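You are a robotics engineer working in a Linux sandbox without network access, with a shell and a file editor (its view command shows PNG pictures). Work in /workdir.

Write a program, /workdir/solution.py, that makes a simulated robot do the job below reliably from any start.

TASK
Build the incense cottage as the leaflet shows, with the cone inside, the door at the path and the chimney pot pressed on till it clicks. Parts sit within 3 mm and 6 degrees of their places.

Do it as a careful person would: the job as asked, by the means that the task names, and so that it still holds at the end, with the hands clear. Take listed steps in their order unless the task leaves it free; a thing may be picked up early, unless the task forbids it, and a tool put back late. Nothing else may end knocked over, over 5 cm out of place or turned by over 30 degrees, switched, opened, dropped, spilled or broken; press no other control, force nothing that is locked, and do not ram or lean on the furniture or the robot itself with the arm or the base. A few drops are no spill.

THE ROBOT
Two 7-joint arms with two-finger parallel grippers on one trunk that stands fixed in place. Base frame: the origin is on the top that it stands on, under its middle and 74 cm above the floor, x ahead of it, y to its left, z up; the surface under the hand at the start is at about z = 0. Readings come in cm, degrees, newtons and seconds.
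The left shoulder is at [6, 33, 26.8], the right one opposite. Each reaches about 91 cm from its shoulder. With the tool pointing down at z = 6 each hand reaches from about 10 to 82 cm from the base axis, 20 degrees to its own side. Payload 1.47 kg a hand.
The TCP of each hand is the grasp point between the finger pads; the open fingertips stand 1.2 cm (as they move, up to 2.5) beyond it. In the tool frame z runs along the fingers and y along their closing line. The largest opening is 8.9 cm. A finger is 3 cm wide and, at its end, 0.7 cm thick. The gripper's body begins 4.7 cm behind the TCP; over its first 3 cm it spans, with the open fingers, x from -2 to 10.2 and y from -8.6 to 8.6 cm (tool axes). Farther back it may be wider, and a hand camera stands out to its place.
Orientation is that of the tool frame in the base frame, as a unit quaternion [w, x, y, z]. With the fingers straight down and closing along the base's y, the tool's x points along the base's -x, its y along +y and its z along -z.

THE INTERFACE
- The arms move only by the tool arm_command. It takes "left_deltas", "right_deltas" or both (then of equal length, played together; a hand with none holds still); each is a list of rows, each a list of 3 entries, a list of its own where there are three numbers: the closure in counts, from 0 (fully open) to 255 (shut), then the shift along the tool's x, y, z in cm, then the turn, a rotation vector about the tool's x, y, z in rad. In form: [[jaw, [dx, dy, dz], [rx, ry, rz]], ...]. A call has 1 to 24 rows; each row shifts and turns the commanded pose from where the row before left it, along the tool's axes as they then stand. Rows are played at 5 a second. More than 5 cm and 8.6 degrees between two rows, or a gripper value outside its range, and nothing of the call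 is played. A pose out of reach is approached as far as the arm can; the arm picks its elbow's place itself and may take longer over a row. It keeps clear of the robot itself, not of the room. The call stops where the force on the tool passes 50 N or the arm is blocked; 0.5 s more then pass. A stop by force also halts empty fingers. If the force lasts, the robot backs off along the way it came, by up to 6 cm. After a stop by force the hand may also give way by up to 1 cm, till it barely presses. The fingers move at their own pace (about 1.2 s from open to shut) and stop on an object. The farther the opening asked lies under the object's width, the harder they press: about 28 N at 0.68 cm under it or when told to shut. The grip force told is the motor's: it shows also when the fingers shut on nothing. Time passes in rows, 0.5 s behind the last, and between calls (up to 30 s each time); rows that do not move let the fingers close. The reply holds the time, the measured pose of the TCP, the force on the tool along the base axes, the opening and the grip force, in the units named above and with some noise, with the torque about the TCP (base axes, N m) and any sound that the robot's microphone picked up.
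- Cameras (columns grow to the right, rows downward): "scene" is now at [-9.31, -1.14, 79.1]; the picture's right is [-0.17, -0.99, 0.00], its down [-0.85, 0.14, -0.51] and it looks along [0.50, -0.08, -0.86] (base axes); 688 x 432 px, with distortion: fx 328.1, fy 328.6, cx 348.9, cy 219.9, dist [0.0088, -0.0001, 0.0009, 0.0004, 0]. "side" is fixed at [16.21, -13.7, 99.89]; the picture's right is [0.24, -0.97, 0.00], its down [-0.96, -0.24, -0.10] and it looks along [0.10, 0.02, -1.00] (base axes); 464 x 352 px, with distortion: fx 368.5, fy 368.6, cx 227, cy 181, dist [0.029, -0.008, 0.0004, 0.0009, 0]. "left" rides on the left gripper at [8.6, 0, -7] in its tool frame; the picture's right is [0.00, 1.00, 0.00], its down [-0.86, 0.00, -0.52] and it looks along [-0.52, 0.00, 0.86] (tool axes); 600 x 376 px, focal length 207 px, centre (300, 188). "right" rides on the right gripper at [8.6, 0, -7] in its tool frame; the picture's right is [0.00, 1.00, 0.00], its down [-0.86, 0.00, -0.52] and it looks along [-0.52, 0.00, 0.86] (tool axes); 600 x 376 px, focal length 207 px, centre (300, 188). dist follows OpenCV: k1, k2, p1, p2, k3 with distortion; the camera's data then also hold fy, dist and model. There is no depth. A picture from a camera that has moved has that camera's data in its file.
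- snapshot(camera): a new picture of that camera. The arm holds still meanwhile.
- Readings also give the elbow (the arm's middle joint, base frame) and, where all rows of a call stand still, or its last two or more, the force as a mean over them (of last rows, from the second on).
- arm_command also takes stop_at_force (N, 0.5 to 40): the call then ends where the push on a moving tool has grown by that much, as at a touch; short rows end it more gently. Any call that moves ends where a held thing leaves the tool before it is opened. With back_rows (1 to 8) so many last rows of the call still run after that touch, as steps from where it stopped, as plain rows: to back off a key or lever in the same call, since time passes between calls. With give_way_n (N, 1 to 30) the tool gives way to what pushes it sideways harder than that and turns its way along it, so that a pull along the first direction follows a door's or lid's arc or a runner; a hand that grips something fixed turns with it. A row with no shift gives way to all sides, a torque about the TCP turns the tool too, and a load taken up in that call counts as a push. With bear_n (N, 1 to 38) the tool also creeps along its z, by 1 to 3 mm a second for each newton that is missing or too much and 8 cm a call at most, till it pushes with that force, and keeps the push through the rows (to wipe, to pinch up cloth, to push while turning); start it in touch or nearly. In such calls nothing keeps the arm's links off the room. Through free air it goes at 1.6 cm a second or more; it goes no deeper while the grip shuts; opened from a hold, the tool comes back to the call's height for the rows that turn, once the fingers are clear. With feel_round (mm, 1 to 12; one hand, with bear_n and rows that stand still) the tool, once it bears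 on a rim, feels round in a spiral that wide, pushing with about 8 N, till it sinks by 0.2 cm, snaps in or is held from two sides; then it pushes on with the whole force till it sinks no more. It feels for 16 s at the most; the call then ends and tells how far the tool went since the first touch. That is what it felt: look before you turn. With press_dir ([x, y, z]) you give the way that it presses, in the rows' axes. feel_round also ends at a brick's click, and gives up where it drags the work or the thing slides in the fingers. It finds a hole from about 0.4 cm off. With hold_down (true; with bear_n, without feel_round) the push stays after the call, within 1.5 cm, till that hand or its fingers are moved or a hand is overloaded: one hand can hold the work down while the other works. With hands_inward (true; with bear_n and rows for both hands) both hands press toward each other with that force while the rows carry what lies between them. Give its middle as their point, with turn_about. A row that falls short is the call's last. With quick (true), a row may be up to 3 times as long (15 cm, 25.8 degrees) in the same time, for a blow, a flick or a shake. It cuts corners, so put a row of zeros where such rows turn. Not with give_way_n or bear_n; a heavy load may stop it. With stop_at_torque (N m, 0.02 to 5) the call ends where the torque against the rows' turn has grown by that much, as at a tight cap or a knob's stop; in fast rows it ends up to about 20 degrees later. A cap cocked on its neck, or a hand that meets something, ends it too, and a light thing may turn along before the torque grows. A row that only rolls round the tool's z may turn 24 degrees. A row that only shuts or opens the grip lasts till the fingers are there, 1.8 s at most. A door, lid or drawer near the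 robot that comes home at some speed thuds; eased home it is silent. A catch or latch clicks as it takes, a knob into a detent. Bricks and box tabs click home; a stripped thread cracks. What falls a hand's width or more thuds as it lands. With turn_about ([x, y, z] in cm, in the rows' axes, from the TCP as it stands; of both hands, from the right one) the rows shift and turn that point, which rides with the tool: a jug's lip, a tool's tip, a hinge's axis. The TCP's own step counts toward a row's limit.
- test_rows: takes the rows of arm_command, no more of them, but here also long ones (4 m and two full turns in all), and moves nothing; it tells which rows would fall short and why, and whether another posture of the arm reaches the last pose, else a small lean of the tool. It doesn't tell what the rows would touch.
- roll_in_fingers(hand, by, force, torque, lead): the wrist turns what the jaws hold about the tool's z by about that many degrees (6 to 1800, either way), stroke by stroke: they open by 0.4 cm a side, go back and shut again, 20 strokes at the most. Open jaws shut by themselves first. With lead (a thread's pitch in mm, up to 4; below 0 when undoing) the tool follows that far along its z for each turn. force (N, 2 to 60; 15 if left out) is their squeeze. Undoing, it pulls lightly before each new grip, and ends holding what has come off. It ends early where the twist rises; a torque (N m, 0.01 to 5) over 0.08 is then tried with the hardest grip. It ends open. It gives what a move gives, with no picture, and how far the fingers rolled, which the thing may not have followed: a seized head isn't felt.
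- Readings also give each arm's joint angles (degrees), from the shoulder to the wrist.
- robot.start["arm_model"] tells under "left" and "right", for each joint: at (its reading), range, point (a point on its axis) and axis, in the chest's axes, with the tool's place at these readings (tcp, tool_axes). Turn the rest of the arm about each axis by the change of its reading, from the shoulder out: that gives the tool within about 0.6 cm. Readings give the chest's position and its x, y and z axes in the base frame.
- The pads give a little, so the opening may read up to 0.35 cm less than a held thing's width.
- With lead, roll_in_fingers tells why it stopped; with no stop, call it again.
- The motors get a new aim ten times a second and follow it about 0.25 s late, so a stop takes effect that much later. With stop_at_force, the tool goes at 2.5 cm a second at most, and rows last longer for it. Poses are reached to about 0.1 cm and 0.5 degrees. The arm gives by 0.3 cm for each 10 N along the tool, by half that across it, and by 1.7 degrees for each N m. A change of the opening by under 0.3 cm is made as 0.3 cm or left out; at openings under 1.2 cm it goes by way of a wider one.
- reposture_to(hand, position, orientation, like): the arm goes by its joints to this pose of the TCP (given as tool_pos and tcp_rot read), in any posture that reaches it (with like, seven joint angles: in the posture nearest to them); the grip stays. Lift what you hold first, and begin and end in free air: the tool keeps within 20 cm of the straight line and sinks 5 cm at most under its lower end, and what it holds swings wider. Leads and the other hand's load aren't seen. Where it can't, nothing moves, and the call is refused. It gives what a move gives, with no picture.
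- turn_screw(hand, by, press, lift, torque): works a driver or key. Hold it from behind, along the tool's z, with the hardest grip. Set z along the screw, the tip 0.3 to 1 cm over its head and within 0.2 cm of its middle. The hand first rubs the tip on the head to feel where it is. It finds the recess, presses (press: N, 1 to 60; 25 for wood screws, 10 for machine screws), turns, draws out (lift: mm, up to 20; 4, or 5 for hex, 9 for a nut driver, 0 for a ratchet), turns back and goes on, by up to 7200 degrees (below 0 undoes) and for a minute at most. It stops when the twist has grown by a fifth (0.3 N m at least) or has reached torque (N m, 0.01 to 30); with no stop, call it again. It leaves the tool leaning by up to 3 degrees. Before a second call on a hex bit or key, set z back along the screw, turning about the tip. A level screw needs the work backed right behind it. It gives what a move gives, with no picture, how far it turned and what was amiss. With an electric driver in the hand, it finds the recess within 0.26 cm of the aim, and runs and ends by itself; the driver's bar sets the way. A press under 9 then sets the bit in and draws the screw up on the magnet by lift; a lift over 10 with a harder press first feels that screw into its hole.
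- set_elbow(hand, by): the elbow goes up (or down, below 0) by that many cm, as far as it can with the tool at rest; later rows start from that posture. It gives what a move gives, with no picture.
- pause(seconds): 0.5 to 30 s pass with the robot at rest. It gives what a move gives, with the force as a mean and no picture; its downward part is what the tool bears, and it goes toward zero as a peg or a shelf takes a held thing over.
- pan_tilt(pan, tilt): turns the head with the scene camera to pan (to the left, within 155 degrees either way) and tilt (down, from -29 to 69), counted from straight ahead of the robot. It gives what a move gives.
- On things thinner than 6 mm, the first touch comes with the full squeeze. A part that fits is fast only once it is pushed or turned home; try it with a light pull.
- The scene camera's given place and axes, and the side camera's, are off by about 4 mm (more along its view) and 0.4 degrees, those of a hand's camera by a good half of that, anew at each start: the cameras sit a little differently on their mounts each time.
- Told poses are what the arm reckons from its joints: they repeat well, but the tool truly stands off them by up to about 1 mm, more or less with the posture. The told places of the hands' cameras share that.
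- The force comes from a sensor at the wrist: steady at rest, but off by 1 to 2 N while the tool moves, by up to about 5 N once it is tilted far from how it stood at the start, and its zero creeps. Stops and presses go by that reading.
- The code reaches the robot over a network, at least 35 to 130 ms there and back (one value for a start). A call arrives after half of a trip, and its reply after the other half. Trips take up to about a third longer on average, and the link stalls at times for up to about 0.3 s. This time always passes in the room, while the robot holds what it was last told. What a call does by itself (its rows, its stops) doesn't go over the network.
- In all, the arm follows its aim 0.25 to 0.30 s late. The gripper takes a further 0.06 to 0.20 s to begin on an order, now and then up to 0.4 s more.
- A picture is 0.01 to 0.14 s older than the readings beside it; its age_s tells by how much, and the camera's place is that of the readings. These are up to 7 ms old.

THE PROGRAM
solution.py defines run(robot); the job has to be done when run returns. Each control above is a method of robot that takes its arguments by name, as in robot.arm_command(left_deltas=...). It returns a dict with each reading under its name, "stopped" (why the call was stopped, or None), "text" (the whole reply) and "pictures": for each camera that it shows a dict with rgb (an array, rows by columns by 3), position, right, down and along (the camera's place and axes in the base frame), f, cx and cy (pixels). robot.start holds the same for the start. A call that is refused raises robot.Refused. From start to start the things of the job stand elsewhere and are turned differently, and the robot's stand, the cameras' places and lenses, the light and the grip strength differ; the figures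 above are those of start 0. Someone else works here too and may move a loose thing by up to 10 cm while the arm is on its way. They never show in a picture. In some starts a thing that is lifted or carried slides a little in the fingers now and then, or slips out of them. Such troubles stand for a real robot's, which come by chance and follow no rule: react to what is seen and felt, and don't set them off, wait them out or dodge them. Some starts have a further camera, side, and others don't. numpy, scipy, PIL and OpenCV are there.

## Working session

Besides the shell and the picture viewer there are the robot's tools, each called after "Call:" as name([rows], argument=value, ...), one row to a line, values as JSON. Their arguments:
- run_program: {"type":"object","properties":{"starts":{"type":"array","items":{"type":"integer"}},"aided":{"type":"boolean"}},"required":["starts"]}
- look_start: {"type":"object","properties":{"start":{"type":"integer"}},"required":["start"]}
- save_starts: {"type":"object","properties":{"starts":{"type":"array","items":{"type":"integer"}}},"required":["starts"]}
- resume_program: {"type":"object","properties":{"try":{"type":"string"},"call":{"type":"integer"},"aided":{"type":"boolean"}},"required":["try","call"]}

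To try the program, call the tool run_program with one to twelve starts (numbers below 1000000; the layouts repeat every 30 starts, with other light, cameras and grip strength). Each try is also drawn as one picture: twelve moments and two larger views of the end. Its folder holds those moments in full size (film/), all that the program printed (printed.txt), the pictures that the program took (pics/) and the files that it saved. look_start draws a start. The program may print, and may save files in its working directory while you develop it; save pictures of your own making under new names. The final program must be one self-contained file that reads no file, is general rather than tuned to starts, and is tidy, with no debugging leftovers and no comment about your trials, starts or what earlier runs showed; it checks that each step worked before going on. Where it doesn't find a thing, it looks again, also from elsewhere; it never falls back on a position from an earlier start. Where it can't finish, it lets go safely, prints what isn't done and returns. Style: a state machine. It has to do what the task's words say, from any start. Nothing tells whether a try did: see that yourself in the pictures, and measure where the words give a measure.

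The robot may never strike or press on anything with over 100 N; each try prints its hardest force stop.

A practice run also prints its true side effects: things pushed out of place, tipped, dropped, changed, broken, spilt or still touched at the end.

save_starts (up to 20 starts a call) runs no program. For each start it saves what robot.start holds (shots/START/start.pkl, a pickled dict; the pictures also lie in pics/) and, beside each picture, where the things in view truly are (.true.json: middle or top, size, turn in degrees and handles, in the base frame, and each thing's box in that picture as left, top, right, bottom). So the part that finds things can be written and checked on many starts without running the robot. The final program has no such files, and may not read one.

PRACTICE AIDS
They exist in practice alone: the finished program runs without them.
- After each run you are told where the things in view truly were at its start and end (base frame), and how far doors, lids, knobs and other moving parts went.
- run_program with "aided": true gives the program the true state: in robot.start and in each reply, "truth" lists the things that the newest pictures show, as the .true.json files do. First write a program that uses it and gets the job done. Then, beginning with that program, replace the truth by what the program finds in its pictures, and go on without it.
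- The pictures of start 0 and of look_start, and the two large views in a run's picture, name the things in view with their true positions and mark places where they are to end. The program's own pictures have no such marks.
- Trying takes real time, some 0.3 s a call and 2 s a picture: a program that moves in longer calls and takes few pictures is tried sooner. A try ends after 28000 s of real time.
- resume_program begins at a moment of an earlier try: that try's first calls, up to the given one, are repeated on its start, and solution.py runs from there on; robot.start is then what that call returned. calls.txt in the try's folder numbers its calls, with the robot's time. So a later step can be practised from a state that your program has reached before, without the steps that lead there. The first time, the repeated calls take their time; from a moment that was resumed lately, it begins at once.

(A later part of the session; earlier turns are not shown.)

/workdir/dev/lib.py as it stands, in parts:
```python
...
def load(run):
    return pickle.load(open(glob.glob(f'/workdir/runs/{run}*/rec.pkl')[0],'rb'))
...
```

Call:
run_program(starts=[30,31,34,35,39,41], aided=true)

```text
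start 30: the program ran to its end; ended at 495 s after 289 calls; force stops 0; side effects: none; picture: runs/028_start30/film.png
truly, at the start (base frame, cm): cottage base middle [32.2, -13.9, 1.2], turned -90.0 degrees; door wall middle [39.6, 11.2, 4.9], turned -108.0 degrees; two-window wall middle [44.6, 9.7, 4.9], turned -108.0 degrees; end wall middle [34.3, -31.5, 4.9], turned -88.0 degrees; end wall middle [39.5, -31.3, 4.9], turned -88.0 degrees; tall fir middle [49.5, 8.1, 6.0], turned -108.0 degrees; short fir middle [29.1, -31.6, 4.5], turned -88.0 degrees; burner cup middle [21.7, 6.9, 1.1], turned 156.0 degrees; incense cone middle [19.3, -9.2, 1.7], turned -142.0 degrees; cottage roof middle [48.2, -7.3, 3.6], turned -85.0 degrees; chimney pot middle [47.3, -24.5, 1.3], turned 158.0 degrees; mould divider middle [40.4, -53.5, 4.7], turned -90.0 degrees; mould divider middle [35.8, -53.5, 4.7], turned -90.0 degrees; mould divider middle [31.2, -53.5, 4.7], turned -90.0 degrees; divider rack middle [33.5, -53.5, 1.0], turned -90.0 degrees; mould divider middle [26.6, -53.5, 4.7], turned -90.0 degrees
truly, at the end (base frame, cm): cottage base middle [32.2, -13.9, 1.2], turned -90.0 degrees; door wall middle [30.0, -10.6, 5.3], turned 89.0 degrees; two-window wall middle [37.2, -10.7, 5.3], turned 90.0 degrees; end wall middle [33.6, -5.9, 5.3], turned 180.0 degrees; end wall middle [33.6, -15.5, 5.3], turned 0.0 degrees; tall fir middle [36.1, -20.7, 6.4], turned 91.0 degrees; short fir middle [29.6, -21.4, 4.9], turned -91.0 degrees; burner cup middle [33.6, -10.7, 2.6], turned 120.0 degrees; incense cone middle [33.5, -10.7, 4.7], turned 142.0 degrees; cottage roof middle [33.7, -10.6, 12.0], turned 89.0 degrees; chimney pot middle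 [33.7, -10.6, 15.9], turned 65.0 degrees; vanity slab middle [36.0, 49.0, 1.0], turned -90.0 degrees; panel rack middle [34.3, -31.5, 1.0], turned -88.0 degrees; wall rack middle [44.6, 9.7, 1.0], turned -108.0 degrees; cottage leaflet middle [64.9, -11.6, 13.3], turned -90.0 degrees
37:FELT [0.22 0.07 0.02]; snap; 95:UNSEATED two-window wall 0.79 0.92 0.7 4.8; 97:examine two-windo | cpu 54 real 502

start 31: the program ran to its end; ended at 504 s after 300 calls; force stops 0; side effects: none; picture: runs/028_start31/film.png
truly, at the start (base frame, cm): cottage base middle [32.2, -13.9, 1.2], turned -87.0 degrees; door wall middle [21.7, 9.0, 4.9], turned -102.0 degrees; two-window wall middle [26.8, 7.9, 4.9], turned -102.0 degrees; end wall middle [43.1, -31.9, 4.9], turned -90.0 degrees; end wall middle [48.3, -31.9, 4.9], turned -90.0 degrees; tall fir middle [31.8, 6.9, 6.0], turned -102.0 degrees; short fir middle [37.9, -31.9, 4.5], turned -90.0 degrees; burner cup middle [15.1, -15.5, 1.1], turned 82.0 degrees; incense cone middle [39.8, 11.0, 1.7], turned 131.0 degrees; cottage roof middle [50.3, -5.6, 3.6], turned -89.0 degrees; chimney pot middle [48.3, -20.7, 1.3], turned -28.0 degrees; panel rack middle [43.1, -31.9, 1.0], turned -90.0 degrees; wall rack middle [26.8, 7.9, 1.0], turned -102.0 degrees; tumbler top middle [42.0, 24.0, 1.0], turned -90.0 degrees; jar lid middle [33.5, 24.0, 1.7], turned -90.0 degrees; cottage leaflet middle [64.9, -12.0, 13.3], turned -90.0 degrees
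truly, at the end (base frame, cm): cottage base middle [32.2, -13.9, 1.2], turned -87.0 degrees; door wall middle [29.9, -10.8, 5.3], turned 93.0 degrees; two-window wall middle [37.0, -10.4, 5.3], turned 93.0 degrees; end wall middle [33.7, -15.4, 5.3], turned 3.0 degrees; end wall middle [33.2, -5.9, 5.3], turned 3.0 degrees; tall fir middle [36.6, -20.5, 6.4], turned 93.0 degrees; short fir middle [30.1, -21.6, 4.9], turned -87.0 degrees; burner cup middle [33.5, -10.6, 2.6], turned 23.0 degrees; incense cone middle [33.4, -10.6, 4.7], turned 53.0 degrees; cottage roof middle [33.4, -10.6, 12.0], turned 93.0 degrees; chimney pot middle [33.4, -10.6, 15.9], turned -32.0 degrees; vanity slab middle [36.0, 49.0, 1.0], turned -90.0 degrees; wall rack middle [26.8, 7.9, 1.0], turned -102.0 degrees; panel rack middle [43.1, -31.9, 1.0], turned -90.0 degrees; cottage leaflet middle [64.9, -12.0, 13.3], turned -90.0 degrees
46:FELT [0.04 0.02 0.06]; 55:FELT [-0.03  0.02  0.04]; 66:UNSEATED outer end wall 0.73 0.82 0.57 3.3; 68:examine outer end; snap; 97:UNSEATED two-window wall 0.77 0.89 0.5 2.7; 99:examine two-windo | cpu 57 real 501

start 34: the program ran to its end; ended at 496 s after 290 calls; force stops 0; side effects: none; picture: runs/028_start34/film.png
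truly, at the start (base frame, cm): cottage base middle [32.7, -11.6, 1.2], turned -92.0 degrees; door wall middle [36.7, 8.1, 4.9], turned -100.0 degrees; two-window wall middle [41.9, 7.2, 4.9], turned -100.0 degrees; end wall middle [33.9, -31.9, 4.9], turned -86.0 degrees; end wall middle [39.1, -31.5, 4.9], turned -86.0 degrees; tall fir middle [47.0, 6.3, 6.0], turned -100.0 degrees; short fir middle [28.7, -32.2, 4.5], turned -86.0 degrees; burner cup middle [19.6, -23.0, 1.1], turned -82.0 degrees; incense cone middle [15.5, -4.6, 1.7], turned -162.0 degrees; cottage roof middle [47.7, -16.1, 3.6], turned -89.0 degrees; chimney pot middle [48.1, -31.1, 1.3], turned 37.0 degrees; mould divider middle [35.8, -53.5, 4.7], turned -90.0 degrees; mould divider middle [40.4, -53.5, 4.7], turned -90.0 degrees; mould divider middle [31.2, -53.5, 4.7], turned -90.0 degrees; wall rack middle [41.9, 7.2, 1.0], turned -100.0 degrees; mould divider middle [26.6, -53.5, 4.7], turned -90.0 degrees
truly, at the end (base frame, cm): cottage base middle [32.7, -11.6, 1.2], turned -92.0 degrees; door wall middle [30.7, -8.3, 5.3], turned -92.0 degrees; two-window wall middle [37.8, -8.6, 5.3], turned 88.0 degrees; end wall middle [34.4, -3.7, 5.3], turned -2.0 degrees; end wall middle [34.1, -13.2, 5.3], turned -2.0 degrees; tall fir middle [36.5, -18.6, 6.4], turned 88.0 degrees; short fir middle [29.9, -19.1, 4.9], turned -92.0 degrees; burner cup middle [34.3, -8.4, 2.6], turned -173.0 degrees; incense cone middle [34.3, -8.4, 4.7], turned 114.0 degrees; cottage roof middle [34.3, -8.5, 12.0], turned 88.0 degrees; chimney pot middle [34.3, -8.5, 15.9], turned -30.0 degrees; panel rack middle [33.8, -31.9, 1.0], turned -86.0 degrees; vanity slab middle [36.0, 49.0, 1.0], turned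 -90.0 degrees; cottage leaflet middle [64.3, -12.4, 13.3], turned -89.0 degrees; wall rack middle [41.8, 7.2, 1.0], turned -100.0 degrees
46:FELT [ 0.    0.01 -0.04]; snap; 86:UNSEATED chimney pot 0.66 0.93 0.31 3.9; 88:examine chimney p | cpu 52 real 499

start 35: the program ran to its end; ended at 462 s after 276 calls; force stops 0; side effects: none; picture: runs/028_start35/film.png
truly, at the start (base frame, cm): cottage base middle [32.1, -12.4, 1.2], turned -88.0 degrees; door wall middle [27.4, 8.7, 4.9], turned -67.0 degrees; two-window wall middle [32.2, 10.7, 4.9], turned -67.0 degrees; end wall middle [33.2, -32.6, 4.9], turned -95.0 degrees; end wall middle [38.4, -33.0, 4.9], turned -95.0 degrees; tall fir middle [37.0, 12.8, 6.0], turned -67.0 degrees; short fir middle [28.0, -32.1, 4.5], turned -95.0 degrees; burner cup middle [48.9, 12.1, 1.1], turned -178.0 degrees; incense cone middle [46.4, -25.6, 1.7], turned 50.0 degrees; cottage roof middle [48.8, -6.4, 3.6], turned -105.0 degrees; chimney pot middle [51.3, -21.9, 1.3], turned 104.0 degrees; mould divider middle [40.4, -53.5, 4.7], turned -90.0 degrees; mould divider middle [35.8, -53.5, 4.7], turned -90.0 degrees; cottage leaflet middle [64.9, -12.0, 13.3], turned -90.0 degrees; divider rack middle [33.5, -53.5, 1.0], turned -90.0 degrees; panel rack middle [33.2, -32.6, 1.0], turned -95.0 degrees
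truly, at the end (base frame, cm): cottage base middle [32.1, -12.4, 1.2], turned -88.0 degrees; door wall middle [29.9, -9.3, 5.3], turned 92.0 degrees; two-window wall middle [37.0, -9.0, 5.3], turned 92.0 degrees; end wall middle [33.2, -4.5, 5.3], turned -178.0 degrees; end wall middle [33.6, -13.9, 5.3], turned 2.0 degrees; tall fir middle [36.4, -19.1, 6.4], turned -88.0 degrees; short fir middle [30.0, -20.1, 4.9], turned -87.0 degrees; burner cup middle [33.4, -9.2, 2.6], turned 178.0 degrees; incense cone middle [33.5, -9.2, 4.7], turned -27.0 degrees; cottage roof middle [33.5, -9.2, 12.0], turned 92.0 degrees; chimney pot middle [33.5, -9.2, 15.9], turned 19.0 degrees; panel rack middle [33.2, -32.6, 1.0], turned -95.0 degrees; vanity slab middle [36.0, 49.0, 1.0], turned -90.0 degrees; cottage leaflet middle [64.9, -12.0, 13.3], turned -90.0 degrees; wall rack middle [32.2, 10.7, 1.0], turned -67.0 degrees
snap | cpu 52 real 470

start 39: the program ran to its end; ended at 509 s after 281 calls; force stops 0; side effects: none; picture: runs/028_start39/film.png
truly, at the start (base frame, cm): cottage base middle [34.2, -10.8, 1.2], turned -92.0 degrees; door wall middle [26.6, 12.5, 4.9], turned -93.0 degrees; two-window wall middle [31.8, 12.1, 4.9], turned -93.0 degrees; end wall middle [27.6, -32.3, 4.9], turned -82.0 degrees; end wall middle [32.8, -31.5, 4.9], turned -82.0 degrees; tall fir middle [37.0, 11.8, 6.0], turned -93.0 degrees; short fir middle [22.5, -33.1, 4.5], turned -82.0 degrees; burner cup middle [20.2, -16.2, 1.1], turned 56.0 degrees; incense cone middle [15.4, -25.7, 1.7], turned -166.0 degrees; cottage roof middle [49.3, -11.2, 3.6], turned -103.0 degrees; chimney pot middle [49.1, -21.6, 1.3], turned -33.0 degrees; mould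 divider middle [40.4, -53.5, 4.7], turned -90.0 degrees; mould divider middle [35.8, -53.5, 4.7], turned -90.0 degrees; mould divider middle [31.2, -53.5, 4.7], turned -90.0 degrees; mould divider middle [26.6, -53.5, 4.7], turned -90.0 degrees; divider rack middle [33.5, -53.5, 1.0], turned -90.0 degrees
truly, at the end (base frame, cm): cottage base middle [34.2, -10.8, 1.2], turned -92.0 degrees; door wall middle [32.2, -7.5, 5.3], turned -92.0 degrees; two-window wall middle [39.3, -7.7, 5.3], turned 89.0 degrees; end wall middle [35.5, -12.4, 5.3], turned -1.0 degrees; end wall middle [35.9, -2.8, 5.3], turned 179.0 degrees; tall fir middle [37.9, -17.7, 6.4], turned 88.0 degrees; short fir middle [31.5, -18.3, 4.9], turned -90.0 degrees; burner cup middle [35.7, -7.6, 2.6], turned -19.0 degrees; incense cone middle [35.7, -7.6, 4.7], turned 172.0 degrees; cottage roof middle [35.8, -7.5, 12.0], turned 88.0 degrees; chimney pot middle [35.8, -7.5, 15.9], turned -43.0 degrees; cottage leaflet middle [64.9, -12.0, 13.3], turned -90.0 degrees; vanity slab middle [36.0, 49.0, 1.0], turned -90.0 degrees; panel rack middle [27.6, -32.3, 1.0], turned -82.0 degrees; wall rack middle [31.6, 12.1, 1.0], turned -93.0 degrees
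46:FELT [ 0.11  0.02 -0.03]; 55:FELT [-0.01  0.04  0.03]; snap; 93:FELT [-0.13  0.01  0.12] | cpu 54 real 542

start 41: the program ran to its end; ended at 511 s after 283 calls; force stops 0; side effects: none; picture: runs/028_start41/film.png
truly, at the start (base frame, cm): cottage base middle [34.5, -11.3, 1.2], turned -95.0 degrees; door wall middle [32.2, 12.3, 4.9], turned -93.0 degrees; two-window wall middle [37.4, 12.1, 4.9], turned -93.0 degrees; end wall middle [28.0, -32.6, 4.9], turned -87.0 degrees; end wall middle [33.2, -32.4, 4.9], turned -87.0 degrees; tall fir middle [42.6, 11.9, 6.0], turned -93.0 degrees; short fir middle [22.8, -32.8, 4.5], turned -87.0 degrees; burner cup middle [46.5, 2.7, 1.1], turned 6.0 degrees; incense cone middle [29.2, 3.4, 1.7], turned -163.0 degrees; cottage roof middle [49.9, -8.8, 3.6], turned -90.0 degrees; chimney pot middle [44.2, -30.6, 1.3], turned 18.0 degrees; panel rack middle [28.0, -32.6, 1.0], turned -87.0 degrees; mould divider middle [35.8, -53.5, 4.7], turned -90.0 degrees; mould divider middle [40.4, -53.5, 4.7], turned -90.0 degrees; wall rack middle [37.4, 12.1, 1.0], turned -93.0 degrees; mould divider middle [31.2, -53.5, 4.7], turned -90.0 degrees
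truly, at the end (base frame, cm): cottage base middle [34.5, -11.3, 1.2], turned -95.0 degrees; door wall middle [32.6, -7.9, 5.3], turned 85.0 degrees; two-window wall middle [39.8, -8.6, 5.3], turned 85.0 degrees; end wall middle [35.7, -13.0, 5.3], turned -5.0 degrees; end wall middle [36.6, -3.5, 5.3], turned 175.0 degrees; tall fir middle [37.9, -18.4, 6.4], turned 85.0 degrees; short fir middle [31.4, -18.7, 4.9], turned 85.0 degrees; burner cup middle [36.2, -8.2, 2.6], turned -13.0 degrees; incense cone middle [36.2, -8.2, 4.7], turned 117.0 degrees; cottage roof middle [36.2, -8.3, 12.0], turned 85.0 degrees; chimney pot middle [36.2, -8.3, 15.9], turned -44.0 degrees; vanity slab middle [36.0, 49.0, 1.0], turned -90.0 degrees; cottage leaflet middle [64.9, -12.0, 13.3], turned -90.0 degrees; panel rack middle [28.0, -32.6, 1.0], turned -87.0 degrees; wall rack middle [37.4, 12.1, 1.0], turned -93.0 degrees
33:SET elbow [-6.71, -35.19, 53.59]; 37:FELT [-0.02  0.02 -0.01]; 46:FELT [0.08 0.15 0.01]; 51:SHORT 0.88 0.7; 51:TRAVEL FAILED fell short 0.8754127915752924 ; 51:NO DESCENT; snap | cpu 53 real 527
```

```bash
cd /workdir && python3 dev/chk.py 028; cat dev/lg.sh; grep -n "seat \|UNSEATED" runs/028_start30/log.txt | tail -40; dev/lg.sh 028_start41 48 54
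```

```text
028_start30 worst 0.14 pot 15.9 []
028_start31 worst 0.08 pot 15.9 []
028_start34 worst 0.10 pot 15.9 []
028_start35 worst 0.13 pot 15.9 []
028_start39 worst 0.18 pot 15.9 []
028_start41 worst 0.11 pot 15.9 []
#!/bin/sh
# lg.sh run from to
awk -v a=$2 -v b=$3 '/^#/{n=substr($1,2)+0} n>=a&&n<=b' /workdir/runs/$1/log.txt | grep -v "^        " | sed "s/ right$//; s/'in tool', //" | cut -c1-120
68:    seat burner cup 0.91 0.91 0.07 3.8
91:    seat incense cone 0.89 0.88 0.05 1.5
114:    seat incense cone 0.87 0.94 0.06 2.9
115:    seat two-window wall 0.89 0.89 0.03 0.8
139:    seat incense cone 0.95 0.96 0.12 2.6
140:    seat two-window wall 0.87 0.88 0.09 0.6
141:    seat outer end wall 0.96 0.96 0.11 0.8
164:    seat incense cone 0.83 0.88 0.12 2.3
165:    seat two-window wall 0.89 0.89 0.06 1.1
166:    seat outer end wall 0.9 0.9 0.07 0.5
167:    seat inner end wall 0.94 0.95 0.08 0.5
190:    seat incense cone 0.89 0.94 0.1 3.0
191:    seat two-window wall 0.9 0.89 0.06 0.7
192:    seat outer end wall 0.87 0.84 0.09 0.4
193:    seat inner end wall 0.88 0.85 0.09 0.9
194:    seat door wall 0.76 0.82 0.14 1.2
217:    seat outer end wall 0.82 0.72 0.21 3.6
218:    seat roof 0.87 0.87 0.2 0.5
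242:    seat roof 0.96 0.95 0.23 0.8
243:    seat chimney pot 0.95 0.95 0.08 0.2
274:    seat inner end wall 0.93 0.92 0.08 0.2
275:    seat roof 0.91 0.9 0.22 0.2
276:    seat chimney pot 0.66 0.99 0.15 0.9
277:    seat short fir 0.89 0.88 0.08 0.5
300:    UNSEATED two-window wall 0.79 0.92 0.7 4.8
301:    seat inner end wall 0.87 0.85 0.06 0.4
302:    seat roof 0.9 0.92 0.21 0.1
303:    seat chimney pot 0.7 0.8 0.18 1.0
304:    seat short fir 0.92 0.91 0.09 0.5
305:    seat tall fir 0.81 0.87 0.04 0.5
313:    seat two-window wall 1.0 0.73 0.25 7.7
320:    seat roof 0.92 0.92 0.19 0.6
321:    seat chimney pot 0.85 0.92 0.21 1.0
322:    seat short fir 0.9 0.88 0.11 0.3
323:    seat tall fir 0.86 0.83 0.06 0.5
#48 279s/326/40 verify inner end wall
    picture 31 ([35.7, -13.0, 5.3], -5.0, 0, [0.24, -0.31, 8.08])
    picture 32 ([35.7, -13.0, 5.3], -5.0, 0, [3.35, 0.12, 10.45])
    refit base 0.96 [-0.03  0.02 -0.  ] 0.1
    seat incense cone 0.93 0.93 0.13 4.5
    seat two-window wall 0.94 0.95 0.04 0.2
    seat outer end wall 0.94 0.93 0.01 0.2
    seat inner end wall 0.97 0.97 0.06 0.4
#49 282s/330/41 choose inner end wall
#50 282s/330/41 plan door wall
    option 2.8 base  tilts 0 0 rolls 208.0 222.0 True
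#51 282s/330/41 approach door wall
    SHORT 0.88 0.7
    TRAVEL FAILED fell short 0.8754127915752924 0.691258115981581
    NO DESCENT
#52 287s/332/41 choose door wall
#53 287s/332/41 plan door wall
    option 4.8 base  tilts 0 0 rolls 28.0 222.0 True
#54 287s/333/41 approach door wall
    picture 33 ([32.2, 12.3, 4.9], -93.0, 0, [-0.09, 0.03, 10.51])
    refit door wall 1.0 [ 0.09 -0.01 -0.  ] 0.1
```

```bash
cd /workdir && python3 - <<'EOF'
import pickle
ck=pickle.load(open('runs/028_start41/ck.pkl','rb'))
for i in (33,34,51,52): print(i,ck[i]['call'],ck[i]['state'])
EOF
ls runs/028_start41; grep -n "" runs/028_start41/calls.txt | sed -n '100,108p;150,160p' | cut -c1-260
```

```text
33 99 approach
34 104 take
51 147 approach
52 148 choose
calls.txt
ck.pkl
film
film.png
log.txt
pics
printed.txt
rec.pkl
solution.py
100:100 189.3 s arm_command
101:101 191.2 s set_elbow
102:102 192.0 s arm_command
103:103 192.1 s test_rows
104:104 192.2 s snapshot
105:105 193.7 s arm_command
106:106 196.7 s arm_command
107:107 196.8 s snapshot
108:108 198.3 s arm_command
150:150 293.2 s arm_command
151:151 294.9 s arm_command
152:152 295.7 s arm_command
153:153 295.8 s test_rows
154:154 295.9 s snapshot
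155:155 297.4 s arm_command
156:156 300.4 s arm_command
157:157 300.5 s snapshot
158:158 302.0 s arm_command
159:159 303.3 s arm_command
160:160 308.8 s arm_command
```

Call:
run_program(starts=[43,44,45,47,48,50], aided=true)

```text
start 43: the program ran to its end; ended at 499 s after 280 calls; force stops 0; side effects: none; picture: runs/029_start43/film.png
truly, at the start (base frame, cm): cottage base middle [35.1, -10.9, 1.2], turned -87.0 degrees; door wall middle [30.4, 7.0, 4.9], turned -85.0 degrees; two-window wall middle [35.6, 7.5, 4.9], turned -85.0 degrees; end wall middle [29.8, -30.6, 4.9], turned -101.0 degrees; end wall middle [35.0, -31.6, 4.9], turned -101.0 degrees; tall fir middle [40.7, 8.0, 6.0], turned -85.0 degrees; short fir middle [24.7, -29.6, 4.5], turned -101.0 degrees; burner cup middle [19.6, 9.4, 1.1], turned 124.0 degrees; incense cone middle [20.4, 4.8, 1.7], turned 15.0 degrees; cottage roof middle [49.7, -8.0, 3.6], turned -91.0 degrees; chimney pot middle [49.8, -27.1, 1.3], turned -124.0 degrees; cottage leaflet middle [64.9, -12.0, 13.3], turned -90.0 degrees; panel rack middle [29.8, -30.6, 1.0], turned -101.0 degrees; wall rack middle [35.6, 7.5, 1.0], turned -85.0 degrees; mould divider middle [40.4, -53.5, 4.7], turned -90.0 degrees; mould divider middle [35.8, -53.5, 4.7], turned -90.0 degrees
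truly, at the end (base frame, cm): cottage base middle [35.1, -10.9, 1.2], turned -87.0 degrees; door wall middle [32.8, -7.8, 5.3], turned 94.0 degrees; two-window wall middle [39.9, -7.4, 5.3], turned 94.0 degrees; end wall middle [36.0, -2.8, 5.3], turned -177.0 degrees; end wall middle [36.5, -12.4, 5.3], turned 3.0 degrees; tall fir middle [39.5, -17.5, 6.4], turned -85.0 degrees; short fir middle [33.0, -18.6, 4.9], turned 93.0 degrees; burner cup middle [36.3, -7.6, 2.6], turned 98.0 degrees; incense cone middle [36.3, -7.6, 4.7], turned -7.0 degrees; cottage roof middle [36.3, -7.6, 12.0], turned 93.0 degrees; chimney pot middle [36.3, -7.6, 15.9], turned -92.0 degrees; cottage leaflet middle [64.9, -12.0, 13.3], turned -90.0 degrees; panel rack middle [29.8, -30.6, 1.0], turned -101.0 degrees; vanity slab middle [36.0, 49.0, 1.0], turned -90.0 degrees; wall rack middle [35.6, 7.5, 1.0], turned -85.0 degrees
28:FELT [-0.25 -0.1  -0.18]; 55:FELT [-0.06  0.16  0.03]; 57:TRAVEL FAILED None 0.6002136899814406 0.6089; snap | cpu 50 real 509

start 44: the program ran to its end; ended at 49 s after 23 calls; force stops 0; side effects: none; picture: runs/029_start44/film.png
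truly, at the start (base frame, cm): cottage base middle [35.3, -12.9, 1.2], turned -96.0 degrees; door wall middle [31.8, 12.1, 4.9], turned -112.0 degrees; two-window wall middle [36.6, 10.1, 4.9], turned -112.0 degrees; end wall middle [33.6, -32.6, 4.9], turned -95.0 degrees; end wall middle [38.8, -33.0, 4.9], turned -95.0 degrees; tall fir middle [41.5, 8.2, 6.0], turned -112.0 degrees; short fir middle [28.4, -32.2, 4.5], turned -95.0 degrees; burner cup middle [22.8, 6.0, 1.1], turned -88.0 degrees; incense cone middle [21.5, -28.5, 1.7], turned -105.0 degrees; cottage roof middle [50.2, -7.7, 3.6], turned -87.0 degrees; chimney pot middle [47.0, -34.8, 1.3], turned -118.0 degrees; mould divider middle [35.8, -53.5, 4.7], turned -90.0 degrees; mould divider middle [31.2, -53.5, 4.7], turned -90.0 degrees; mould divider middle [40.4, -53.5, 4.7], turned -90.0 degrees; mould divider middle [26.6, -53.5, 4.7], turned -90.0 degrees; divider rack middle [33.5, -53.5, 1.0], turned -90.0 degrees
truly, at the end (base frame, cm): cottage base middle [35.3, -12.9, 1.2], turned -96.0 degrees; door wall middle [31.8, 12.1, 4.9], turned -112.0 degrees; two-window wall middle [36.6, 10.1, 4.9], turned -112.0 degrees; end wall middle [33.6, -32.6, 4.9], turned -95.0 degrees; end wall middle [38.8, -33.0, 4.9], turned -95.0 degrees; tall fir middle [41.5, 8.2, 6.0], turned -112.0 degrees; short fir middle [28.4, -32.2, 4.5], turned -95.0 degrees; burner cup middle [22.8, 6.0, 1.1], turned -88.0 degrees; incense cone middle [21.5, -28.5, 1.7], turned -105.0 degrees; cottage roof middle [50.2, -7.7, 3.6], turned -87.0 degrees; chimney pot middle [47.0, -34.8, 1.3], turned -118.0 degrees; wall rack middle [36.6, 10.1, 1.0], turned -112.0 degrees; vanity slab middle [36.0, 49.0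, 1.0], turned -90.0 degrees; cottage leaflet middle [64.9, -12.0, 13.3], turned -90.0 degrees; jar lid middle [33.5, 24.0, 1.7], turned -90.0 degrees; tumbler top middle [42.0, 24.0, 1.0], turned -90.0 degrees
Not done: the base was not found. Not in place: burner cup, incense cone, two-window wall, outer end wall, inner end wall, door wall, roof, chimney pot, short fir, tall fir.
 | cpu 8 real 33

start 45: the program ran to its end; ended at 585 s after 347 calls; force stops 0; side effects: none; picture: runs/029_start45/film.png
truly, at the start (base frame, cm): cottage base middle [36.0, -12.0, 1.2], turned -90.0 degrees; door wall middle [29.5, 11.2, 4.9], turned -101.0 degrees; two-window wall middle [34.6, 10.2, 4.9], turned -101.0 degrees; end wall middle [38.8, -33.1, 4.9], turned -90.0 degrees; end wall middle [44.0, -33.0, 4.9], turned -90.0 degrees; tall fir middle [39.7, 9.2, 6.0], turned -101.0 degrees; short fir middle [33.6, -33.1, 4.5], turned -90.0 degrees; burner cup middle [21.0, -11.6, 1.1], turned 138.0 degrees; incense cone middle [27.2, 1.1, 1.7], turned -102.0 degrees; cottage roof middle [50.5, -8.0, 3.6], turned -90.0 degrees; chimney pot middle [50.1, -21.4, 1.3], turned -146.0 degrees; wall rack middle [34.6, 10.2, 1.0], turned -101.0 degrees; mould divider middle [40.4, -53.5, 4.7], turned -90.0 degrees; mould divider middle [35.8, -53.5, 4.7], turned -90.0 degrees; panel rack middle [38.8, -33.1, 1.0], turned -90.0 degrees; mould divider middle [31.2, -53.5, 4.7], turned -90.0 degrees
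truly, at the end (base frame, cm): cottage base middle [35.9, -12.6, 1.2], turned -90.0 degrees; door wall middle [33.7, -9.4, 5.3], turned 90.0 degrees; two-window wall middle [40.9, -9.4, 5.3], turned 90.0 degrees; end wall middle [37.4, -4.6, 5.3], turned -1.0 degrees; end wall middle [37.3, -14.1, 5.3], turned 0.0 degrees; tall fir middle [39.9, -19.4, 6.4], turned 90.0 degrees; short fir middle [33.4, -20.1, 4.9], turned -90.0 degrees; burner cup middle [37.3, -9.4, 2.6], turned 113.0 degrees; incense cone middle [37.3, -9.4, 4.7], turned 75.0 degrees; cottage roof middle [37.4, -9.3, 12.0], turned 89.0 degrees; chimney pot middle [37.4, -9.3, 15.9], turned -129.0 degrees; cottage leaflet middle [64.9, -12.0, 13.3], turned -90.0 degrees; panel rack middle [38.7, -33.1, 1.0], turned -90.0 degrees; vanity slab middle [36.0, 49.0, 1.0], turned -90.0 degrees; wall rack middle [34.6, 10.2, 1.0], turned -101.0 degrees
10:FELT [-0.53  0.06 -0.06]; 20:settle incense c; 22:UNSEATED incense cone 0.36 0.75 0.73 45.4; 24:examine incense c; 24:UNSEATED incense cone 0.35 0.61 0.53 23.8; 75:FELT [-0.18  0.27  0.02]; 80:TRAVEL FAILED None 0.7025261373459825 0.5149; 80:NO DESCENT; 97:settle chimney p; 98:retry chimney p; snap | cpu 56 real 569

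start 47: the program ran to its end; ended at 564 s after 307 calls; force stops 0; side effects: none; picture: runs/029_start47/film.png
truly, at the start (base frame, cm): cottage base middle [34.9, -10.8, 1.2], turned -97.0 degrees; door wall middle [35.6, 13.5, 4.9], turned -119.0 degrees; two-window wall middle [40.1, 10.9, 4.9], turned -119.0 degrees; end wall middle [39.1, -33.3, 4.9], turned -87.0 degrees; end wall middle [44.2, -33.0, 4.9], turned -87.0 degrees; tall fir middle [44.7, 8.4, 6.0], turned -119.0 degrees; short fir middle [33.9, -33.5, 4.5], turned -87.0 degrees; burner cup middle [19.6, 7.4, 1.1], turned 172.0 degrees; incense cone middle [21.6, -26.6, 1.7], turned 121.0 degrees; cottage roof middle [50.5, -8.0, 3.6], turned -90.0 degrees; chimney pot middle [49.3, -19.7, 1.3], turned 140.0 degrees; mould divider middle [40.4, -53.5, 4.7], turned -90.0 degrees; cottage leaflet middle [64.9, -12.0, 13.3], turned -90.0 degrees; mould divider middle [35.8, -53.5, 4.7], turned -90.0 degrees; wall rack middle [40.1, 10.9, 1.0], turned -119.0 degrees; mould divider middle [31.2, -53.5, 4.7], turned -90.0 degrees
truly, at the end (base frame, cm): cottage base middle [34.9, -10.8, 1.2], turned -97.0 degrees; door wall middle [33.1, -7.4, 5.3], turned -98.0 degrees; two-window wall middle [40.2, -8.2, 5.3], turned 83.0 degrees; end wall middle [37.3, -3.0, 5.3], turned -7.0 degrees; end wall middle [36.0, -12.5, 5.3], turned -7.0 degrees; tall fir middle [38.1, -18.0, 6.4], turned 83.0 degrees; short fir middle [31.5, -18.0, 4.9], turned -97.0 degrees; burner cup middle [36.7, -7.7, 2.6], turned 73.0 degrees; incense cone middle [36.7, -7.7, 4.7], turned -92.0 degrees; cottage roof middle [36.7, -7.7, 12.0], turned -97.0 degrees; chimney pot middle [36.7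, -7.7, 15.9], turned 175.0 degrees; cottage leaflet middle [64.9, -12.0, 13.3], turned -90.0 degrees; vanity slab middle [36.0, 49.0, 1.0], turned -90.0 degrees; panel rack middle [39.1, -33.3, 1.0], turned -87.0 degrees; wall rack middle [40.1, 10.9, 1.0], turned -119.0 degrees
37:FELT [-0.03 -0.02 -0.01]; 46:FELT [0.13 0.11 0.01]; 48:TRAVEL FAILED None 0.6020481483580163 0.4685; 48:UNSEATED incense cone 0.75 0.84 0.23 6.3; 50:examine incense c; 57:FELT [ 0.06 -0.25 -0.36]; 58:settle door wall; 63:SHORT 0.82 1.3; 63:TRAVEL FAILED fell short 0.8238574469864343 ; 63:NO DESCENT; snap; 92:UNSEATED chimney pot 0.74 0.85 0.34 4.9; 94:examine chimney p | cpu 52 real 562

start 48: the program ran to its end; ended at 342 s after 149 calls; force stops 0; side effects: none; picture: runs/029_start48/film.png
truly, at the start (base frame, cm): cottage base middle [32.0, -12.3, 1.2], turned -95.0 degrees; door wall middle [30.0, 5.8, 4.9], turned -92.0 degrees; two-window wall middle [35.2, 5.6, 4.9], turned -92.0 degrees; end wall middle [33.5, -32.1, 4.9], turned -80.0 degrees; end wall middle [38.7, -31.2, 4.9], turned -80.0 degrees; tall fir middle [40.3, 5.5, 6.0], turned -92.0 degrees; short fir middle [28.4, -33.0, 4.5], turned -80.0 degrees; burner cup middle [27.7, 17.1, 1.1], turned -149.0 degrees; incense cone middle [14.1, -16.8, 1.7], turned 161.0 degrees; cottage roof middle [47.8, -9.0, 3.6], turned -92.0 degrees; chimney pot middle [45.7, -21.4, 1.3], turned -174.0 degrees; cottage leaflet middle [65.1, -9.2, 13.3], turned -90.0 degrees; mould divider middle [35.8, -53.5, 4.7], turned -90.0 degrees; mould divider middle [31.2, -53.5, 4.7], turned -90.0 degrees; mould divider middle [40.4, -53.5, 4.7], turned -90.0 degrees; wall rack middle [35.2, 5.6, 1.0], turned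 -92.0 degrees
truly, at the end (base frame, cm): cottage base middle [32.0, -12.3, 1.2], turned -95.0 degrees; door wall middle [30.0, 5.8, 4.9], turned -92.0 degrees; two-window wall middle [35.2, 5.6, 4.9], turned -92.0 degrees; end wall middle [33.5, -32.1, 4.9], turned -80.0 degrees; end wall middle [38.7, -31.2, 4.9], turned -80.0 degrees; tall fir middle [40.3, 5.5, 6.0], turned -92.0 degrees; short fir middle [28.4, -33.0, 4.5], turned -80.0 degrees; burner cup middle [27.7, 17.1, 1.1], turned -149.0 degrees; incense cone middle [14.1, -16.8, 1.7], turned 161.0 degrees; cottage roof middle [47.8, -9.0, 3.6], turned -92.0 degrees; chimney pot middle [45.7, -21.4, 1.3], turned -174.0 degrees; cottage leaflet middle [65.1, -9.2, 13.3], turned -90.0 degrees; wall rack middle [35.2, 5.6, 1.0], turned -92.0 degrees; vanity slab middle [36.0, 49.0, 1.0], turned -90.0 degrees; panel rack middle [33.5, -32.1, 1.0], turned -80.0 degrees
Not done: the burner cup was not found. Not in place: burner cup, incense cone, two-window wall, outer end wall, inner end wall, door wall, roof, chimney pot, short fir, tall fir.
5:survey burner cu; 7:survey burner cu; 9:survey burner cu | cpu 111 real 325

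start 50: the program ran to its end; ended at 678 s after 377 calls; force stops 0; side effects: none; picture: runs/029_start50/film.png
truly, at the start (base frame, cm): cottage base middle [31.7, -26.0, 1.2], turned -90.0 degrees; door wall middle [30.3, -3.2, 4.9], turned -97.0 degrees; two-window wall middle [35.5, -3.8, 4.9], turned -97.0 degrees; end wall middle [34.1, -48.2, 4.9], turned -85.0 degrees; end wall middle [39.3, -47.7, 4.9], turned -85.0 degrees; tall fir middle [40.6, -4.5, 6.0], turned -97.0 degrees; short fir middle [29.0, -48.7, 4.5], turned -85.0 degrees; burner cup middle [8.3, -42.7, 1.1], turned -81.0 degrees; incense cone middle [19.3, -28.5, 1.7], turned -128.0 degrees; cottage roof middle [45.5, -23.0, 3.6], turned -90.0 degrees; chimney pot middle [43.4, -34.6, 1.3], turned 12.0 degrees; wall rack middle [35.5, -3.8, 1.0], turned -97.0 degrees; panel rack middle [34.1, -48.2, 1.0], turned -85.0 degrees; tumbler top middle [37.0, 9.0, 1.0], turned -90.0 degrees; mould divider middle [35.4, -68.5, 4.7], turned -90.0 degrees; mould divider middle [30.8, -68.5, 4.7], turned -90.0 degrees
truly, at the end (base frame, cm): cottage base middle [31.7, -26.0, 1.2], turned -90.0 degrees; door wall middle [29.6, -22.7, 5.3], turned 90.0 degrees; two-window wall middle [36.7, -22.8, 5.3], turned 89.0 degrees; end wall middle [33.1, -27.5, 5.3], turned 0.0 degrees; end wall middle [33.2, -18.0, 5.3], turned 0.0 degrees; tall fir middle [43.6, -12.2, 0.5], turned -27.0 degrees; short fir middle [29.2, -33.5, 4.9], turned -90.0 degrees; burner cup middle [33.1, -22.7, 2.6], turned -91.0 degrees; incense cone middle [33.2, -22.8, 4.7], turned -8.0 degrees; cottage roof middle [33.2, -22.7, 12.0], turned 90.0 degrees; chimney pot middle [33.2, -22.7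, 15.9], turned -71.0 degrees; wall rack middle [35.5, -3.8, 1.0], turned -97.0 degrees; cottage leaflet middle [60.1, -27.7, 13.3], turned -89.0 degrees; tumbler top middle [37.0, 9.0, 1.0], turned -90.0 degrees; jar lid middle [28.5, 9.0, 1.7], turned -90.0 degrees; toothbrush tumbler middle [42.0, 17.5, 3.9], turned -90.0 degrees
Not done: the hand cannot get at the tall fir. Not in place: tall fir.
28:FELT [-0.04 -0.05  0.09]; 35:STOP  the held thing left the tool; the comm; 35:TRAVEL FAILED stopped in row 5 (right hand):; 36:lost outer end; 36:LOST outer end wall [ 40.15 -42.88  18.84]; 37:survey outer end; 68:TAKE FAILED None 0.06210499862000078; 69:survey roof; 73:survey roof; 82:UNSEATED inner end wall 0 0.52 1.12 20.6; 84:examine inner end; snap; 109:STOP  the held thing left the tool; the comm; 109:TRAVEL FAILED stopped in row 5 (right hand):; 110:lost tall fir; 110:LOST tall fir [40.82 -5.38 20.59]; 111:survey tall fir; 111:UNSEATED two-window wall 0.86 0.96 0.63 8.3; 113:examine two-windo; 115:examine tall fir | cpu 143 real 645
```

```bash
cd /workdir && python3 dev/chk.py 029 2>&1 | tail; cat runs/029_start44/log.txt | cut -c1-150; ls runs/029_start44/pics; dev/lg.sh 029_start48 0 6 | head -70
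```

```text
029_start43 worst 0.12 pot 15.9 []
029_start44 worst 30.57 pot 1.3 ['burner cup 21.36 tilt 0 yaw 0', 'incense cone 24.44 tilt 0 yaw 0', 'two-window wall 20.72 tilt 0 yaw 16', 'door wall 21.66 tilt 0 yaw 16', 'end wall 18.25 tilt 0 yaw 89', 'end wall 18.56 tilt 0 yaw 89', 'cottage roof 15.77 tilt 0 yaw 9', 'chimney pot 30.57 tilt 0 yaw 0', 'short fir 12.54 tilt 0 yaw 1', 'tall fir 28.44 tilt 0 yaw 16']
029_start45 worst 0.14 pot 15.9 []
029_start47 worst 0.10 pot 15.9 []
029_start48 worst 27.04 pot 1.3 ['burner cup 27.04 tilt 0 yaw 0', 'incense cone 21.20 tilt 0 yaw 0', 'two-window wall 15.28 tilt 0 yaw 3', 'door wall 14.73 tilt 0 yaw 3', 'end wall 18.14 tilt 0 yaw 75', 'end wall 18.08 tilt 0 yaw 75', 'cottage roof 16.44 tilt 0 yaw 3', 'chimney pot 22.49 tilt 0 yaw 0', 'short fir 13.36 tilt 0 yaw 15', 'tall fir 25.40 tilt 0 yaw 3']
029_start50 worst 22.84 pot 15.9 ['tall fir 22.84 tilt 90 yaw 63']
#0 0s/0/0 make_room None right
#1 10s/5/1 find_base None right
    picture 0
    candidate base 0.29 [ 47.1 -31.2  -0.1]
    candidate base 0.34 [ 49.8 -23.9  -0. ]
    candidate base 0.36 [32.4  7.8  0. ]
    candidate base 0.25 [25.9 -2.8  0. ]
    picture 1
    candidate base 0.28 [ 49.4 -26.6  -0. ]
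    candidate base 0.39 [ 19.  -18.7   0. ]
    candidate base 0.32 [ 19.8 -26.4   0. ]
    candidate base 0.33 [ 44.1 -33.7   0.1]
    picture 2
    candidate base 0.41 [ 49.4 -26.8  -0. ]
    candidate base 0.33 [ 46.4 -29.7   0. ]
    candidate base 0.33 [ 53.2 -15.7  -0. ]
    candidate base 0.26 [29.1 11.2  0. ]
    picture 3
    candidate base 0.24 [ 40.3 -33.3  -0. ]
    candidate base 0.3 [16.  36.8 -0. ]
    candidate base 0.27 [ 49.5 -25.   -0. ]
    candidate base 0.29 [21.1 -5.8  0. ]
    picture 4
    candidate base 0.48 [ 49.6 -27.4  -0.1]
    candidate base 0.37 [ 52.7 -22.4   0. ]
    candidate base 0.31 [ 53.4 -17.5  -0. ]
    candidate base 0.31 [ 45.2 -24.2  -0. ]
#2 47s/33/8 finish None right
000_left.json
000_left.png
000_right.json
000_right.png
000_scene.json
000_scene.png
000_side.json
000_side.png
010_right.json
010_right.png
014_right.json
014_right.png
019_right.json
019_right.png
023_right.json
023_right.png
028_right.json
028_right.png
#0 0s/0/1 make_room None
#1 11s/5/1 find_base None
    picture 0
    candidate base 0.9 [ 32.  -12.2   0.1]
#2 18s/11/1 calibrate None
    picture 1
    picture 2
    picture 3
    picture 4
    calibrated right [-0.012  0.001 -0.029  0.001  0.002  0.001] [168. 162. 153.] 1.0
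#3 37s/22/2 survey None
    picture 5
    picture 6
    picture 7
    refit base 0.96 [0.   0.01 0.  ] 0.0
    candidate incense cone 0.97 [ 14.2 -16.8  -0. ]
    candidate two-window wall 0.85 [30.   5.8  2.1]
    candidate two-window wall 0.83 [35.2  5.7  2. ]
    candidate two-window wall 0.87 [ 38.7 -31.2   2. ]
    candidate two-window wall 0.84 [ 33.6 -32.    2. ]
    candidate roof 0.84 [47.8 -9.  -0. ]
    candidate chimney pot 0.82 [ 45.8 -21.4   0. ]
    candidate short fir 0.8 [40.4  5.6  2. ]
    candidate short fir 0.82 [ 28.5 -32.9   2. ]
    faces [array([0.43, 0.13, 0.02]), array([-0.08,  0.23,  0.41]), array([-0.06,  0.26,  0.51]), array([0.05, 0.56, 0.2
    refit two-window wall 0.83 [-0. -0.  0.] 0.0
    refit outer end wall 0.87 [-0. -0. -0.] 0.0
    refit inner end wall 0.84 [-0.  0.  0.] 0.0
    refit door wall 0.85 [ 0.   -0.01  0.  ] 0.0
    rack [np.int64(2), np.int64(1), np.int64(1), np.int64(3), np.int64(1), np.int64(3), np.int64(2), np.int64(1), np.int
    rack [np.int64(3), np.int64(1), np.int64(1), np.int64(2), np.int64(1), np.int64(2), np.int64(3), np.int64(1), np.int
    picture 8
    picture 9
    refit base 0.95 [ 0.  0. -0.] 0.0
    refit rack 0.78 [ 0.    0.02 -0.02] 0.0
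    refit rack 0.74 [ 0.   -0.05 -0.04] 0.1
    refit incense cone 0.97 [-0.02 -0.   -0.03] 1.8
    refit two-window wall 0.9 [ 0.01 -0.   -0.  ] 0.0
    refit outer end wall 0.89 [ 0.01 -0.01 -0.01] 0.1
    refit inner end wall 0.86 [-0. -0. -0.] 0.0
    refit door wall 0.91 [0. 0. 0.] 0.0
    refit roof 0.86 [ 0.01  0.01 -0.02] 0.0
    refit chimney pot 0.76 [ 0. -0.  0.] 1.5
    refit short fir 0.83 [ 0.01 -0.02 -0.02] 0.6
    refit tall fir 0.8 [-0.01 -0.    0.  ] 0.2
    faces []
    picture 10
    picture 11
    picture 12
    picture 13
    refit base 0.96 [-0.   -0.    0.01] 0.0
    refit rack 0.78 [ 0.   -0.01  0.  ] 0.0
    refit rack 0.74 [-0.01 -0.01 -0.  ] 0.1
    refit incense cone 0.98 [-0.01  0.01 -0.  ] 2.4
    refit two-window wall 0.91 [ 0. -0.  0.] 0.0
    refit outer end wall 0.89 [-0.01 -0.    0.  ] 0.1
    refit inner end wall 0.87 [-0.   -0.02  0.  ] 0.0
    refit door wall 0.92 [0. 0. 0.] 0.0
    refit roof 0.86 [-0.01 -0.    0.03] 0.0
    refit chimney pot 0.72 [ 0.01  0.   -0.  ] 0.3
    refit short fir 0.84 [-0.03 -0.   -0.  ] 1.5
    refit tall fir 0.8 [-0. -0.  0.] 0.1
    faces []
#4 119s/136/41 choose None
#5 119s/136/41 survey burner cup
    picture 14 ([27.7, 17.1, 1.1], -149.0, 0, [-12.27, -29.01, 31.91])
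    picture 15 ([27.7, 17.1, 1.1], -149.0, 0, [-34.87, -43.43, 31.93])
    picture 16 ([27.7, 17.1, 1.1], -149.0, 0, [1.12, -11.06, 31.82])
    refit base 0.93 [ 0.04  0.05 -0.01] 0.0
    refit rack 0.78 [ 0.03 -0.    0.01] 0.0
```

```bash
cd /workdir && cat dev/lib.py; cat dev/t9.py
```

```text
"""Loads the sources into one namespace for offline work."""
import glob,json,pickle,sys,time,os
os.chdir('/workdir')
for _f in sorted(glob.glob('/workdir/src/*.py')):
    exec(compile(open(_f).read(),_f,'exec'))
SH={'cottage base':(BASE,0),'door wall':(DOOR_WALL,2),'two-window wall':(WINDOW_WALL,2),'end wall':(END_WALL,2),'tall fir':(TALL_FIR,2),'short fir':(SHORT_FIR,2),'burner cup':(CUP,0),'incense cone':(CONE,0),'cottage roof':(ROOF,0),'chimney pot':(POT,0)}
def truth(s):
    th={}
    for f in glob.glob(f'/workdir/shots/{s%30}/pics/*.true.json'):
        for t in json.load(open(f))['things']: th[(t['name'],tuple(t['centre']))]=t
    out=[(t['name'],SH[t['name']][0],flat(*t['centre'][:2],SH[t['name']][1],t['yaw'])) for t in th.values() if t['name'] in SH]
    for n,_,at in list(out):
        if n=='two-window wall': out.append(('rack',RACK,shifted(at,[0,0,-2])))
        if n=='short fir': out.append(('rack',RACK,at@pose([0,5.2,-2])))
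    return out
def tool_of(r,h):
    w,x,y,z=r[h+'_tcp_rot']; return pose(r[h+'_tool_pos'],Rotation.from_quat([x,y,z,w]).as_matrix())
def draw(p,things,scale=2,col=(0,255,0),im=None,others=()):
    if im is None: im=cv2.resize(np.clip(p.rgb,0,255).astype(np.uint8)[...,::-1],None,fx=scale,fy=scale,interpolation=cv2.INTER_CUBIC)
    for sh,at in things:
        i,px,n,rim=p.outline(sh,at,others)
        for q in px: cv2.circle(im,tuple(np.int32(np.round(((q+.5)*scale-.5)*8))),4,col,-1,cv2.LINE_AA,3)
    return im
def mont(ims,cols,flip=True):
    ims=[i[::-1,::-1] if flip else i for i in ims]
    h=max(i.shape[0] for i in ims); w=max(i.shape[1] for i in ims)
    out=np.zeros(((len(ims)+cols-1)//cols*h,cols*w,3),np.uint8)
    for k,i in enumerate(ims): out[k//cols*h:k//cols*h+i.shape[0],k%cols*w:k%cols*w+i.shape[1]]=i
    return out
def show(at): return '(%.2f %.2f %.2f yaw %.1f tilt %.1f)'%(*at[:3,3],yaw_of(at),between(at[:3,2],Z))
def load(run):
    return pickle.load(open(glob.glob(f'/workdir/runs/{run}*/rec.pkl')[0],'rb'))
def picture(d,camera=None):
    if camera is None:
        camera=Camera(); camera.correction=d['correction']; camera.grey=d['grey']; camera.calibrated=d['calibrated']
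    return Picture(d['data'],camera,d['tool'],d['opening'])
def crop(p,pt,things,half=45,sc=7,extra=(),others=()):
    im=draw(p,things,sc,others=others)
    for pts,col in extra:
        for q in p.project(pts): cv2.circle(im,tuple(np.int32(np.round(((q+.5)*sc-.5)*8))),6,col,-1,cv2.LINE_AA,3)
    c=(p.project(pt)*sc).astype(int); h=half*sc
    return im[max(0,c[1]-h):c[1]+h,max(0,c[0]-h):c[0]+h]
def thing(d,name): return [at for n,at,_ in d['things'] if n==name][0]
def log(*a): pass
SH["wall rack"],SH["panel rack"]=[(r,0) for r in RACKS]
SIZE_MID={CUP:1.1,CONE:1.7,POT:1.25,ROOF:3.6,BASE:1.2,**{r:1.0 for r in RACKS},TALL_FIR:3.975,SHORT_FIR:2.475,WINDOW_WALL:2.875,DOOR_WALL:2.875,END_WALL:2.875}
def true_things(d):
    """upright things of a picture's truth: name, shape, pose"""
    return [(t['name'],SH[t['name']][0],flat(*t['centre'][:2],t['centre'][2]-SIZE_MID[SH[t['name']][0]],t['yaw'])) for t in d['truth'] or [] if t['name'] in SH and t['tilt']<3]
def calibrated(R):
    d=[d for d in R if d['calibrated'] and d['arm']=='right'][0]
    c=Camera(); c.correction=d['correction']; c.grey=d['grey']; c.calibrated=True; return c
exec(open('/workdir/dev/lib.py').read())
V=len(sys.argv)>2
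def log(*a):
    if V: print('     ',*a)
for run in eval(sys.argv[1]):
    R=load(run); cam=calibrated(R)
    ds=list(itertools.takewhile(lambda d:d['part'] is None,R)); P=[picture(d,cam) for d in ds]
    b=Bench(); b.base.at=[d for d in R if d['part']][0]['things'][0][1]; b.find_leaflet(P)
    t0=time.time(); b.update(P); 
    T={}
    for d in ds:
        for n,sh,at in true_things(d): T[(n,tuple(at[:3,3]))]=(sh,at)
    out=[]
    for th in b.things:
        if th.at is None: out.append(th.name+' MISSING'); continue
        e=min([(norm(th.at[:3,3]-at[:3,3]),abs(wrap(yaw_of(th.at)-yaw_of(at),180)) if th.period>10 else 0) for sh,at in T.values() if sh is th.shape] or [(-1,0)])
        out.append('%s %.2f/%.0f(%.2f)'%(th.name[:5],*e,evidence(P,th.shape,th.at,b.known(th)) or 0))
    print(run,len(P),'%.0fs'%(time.time()-t0),' '.join(out))
```

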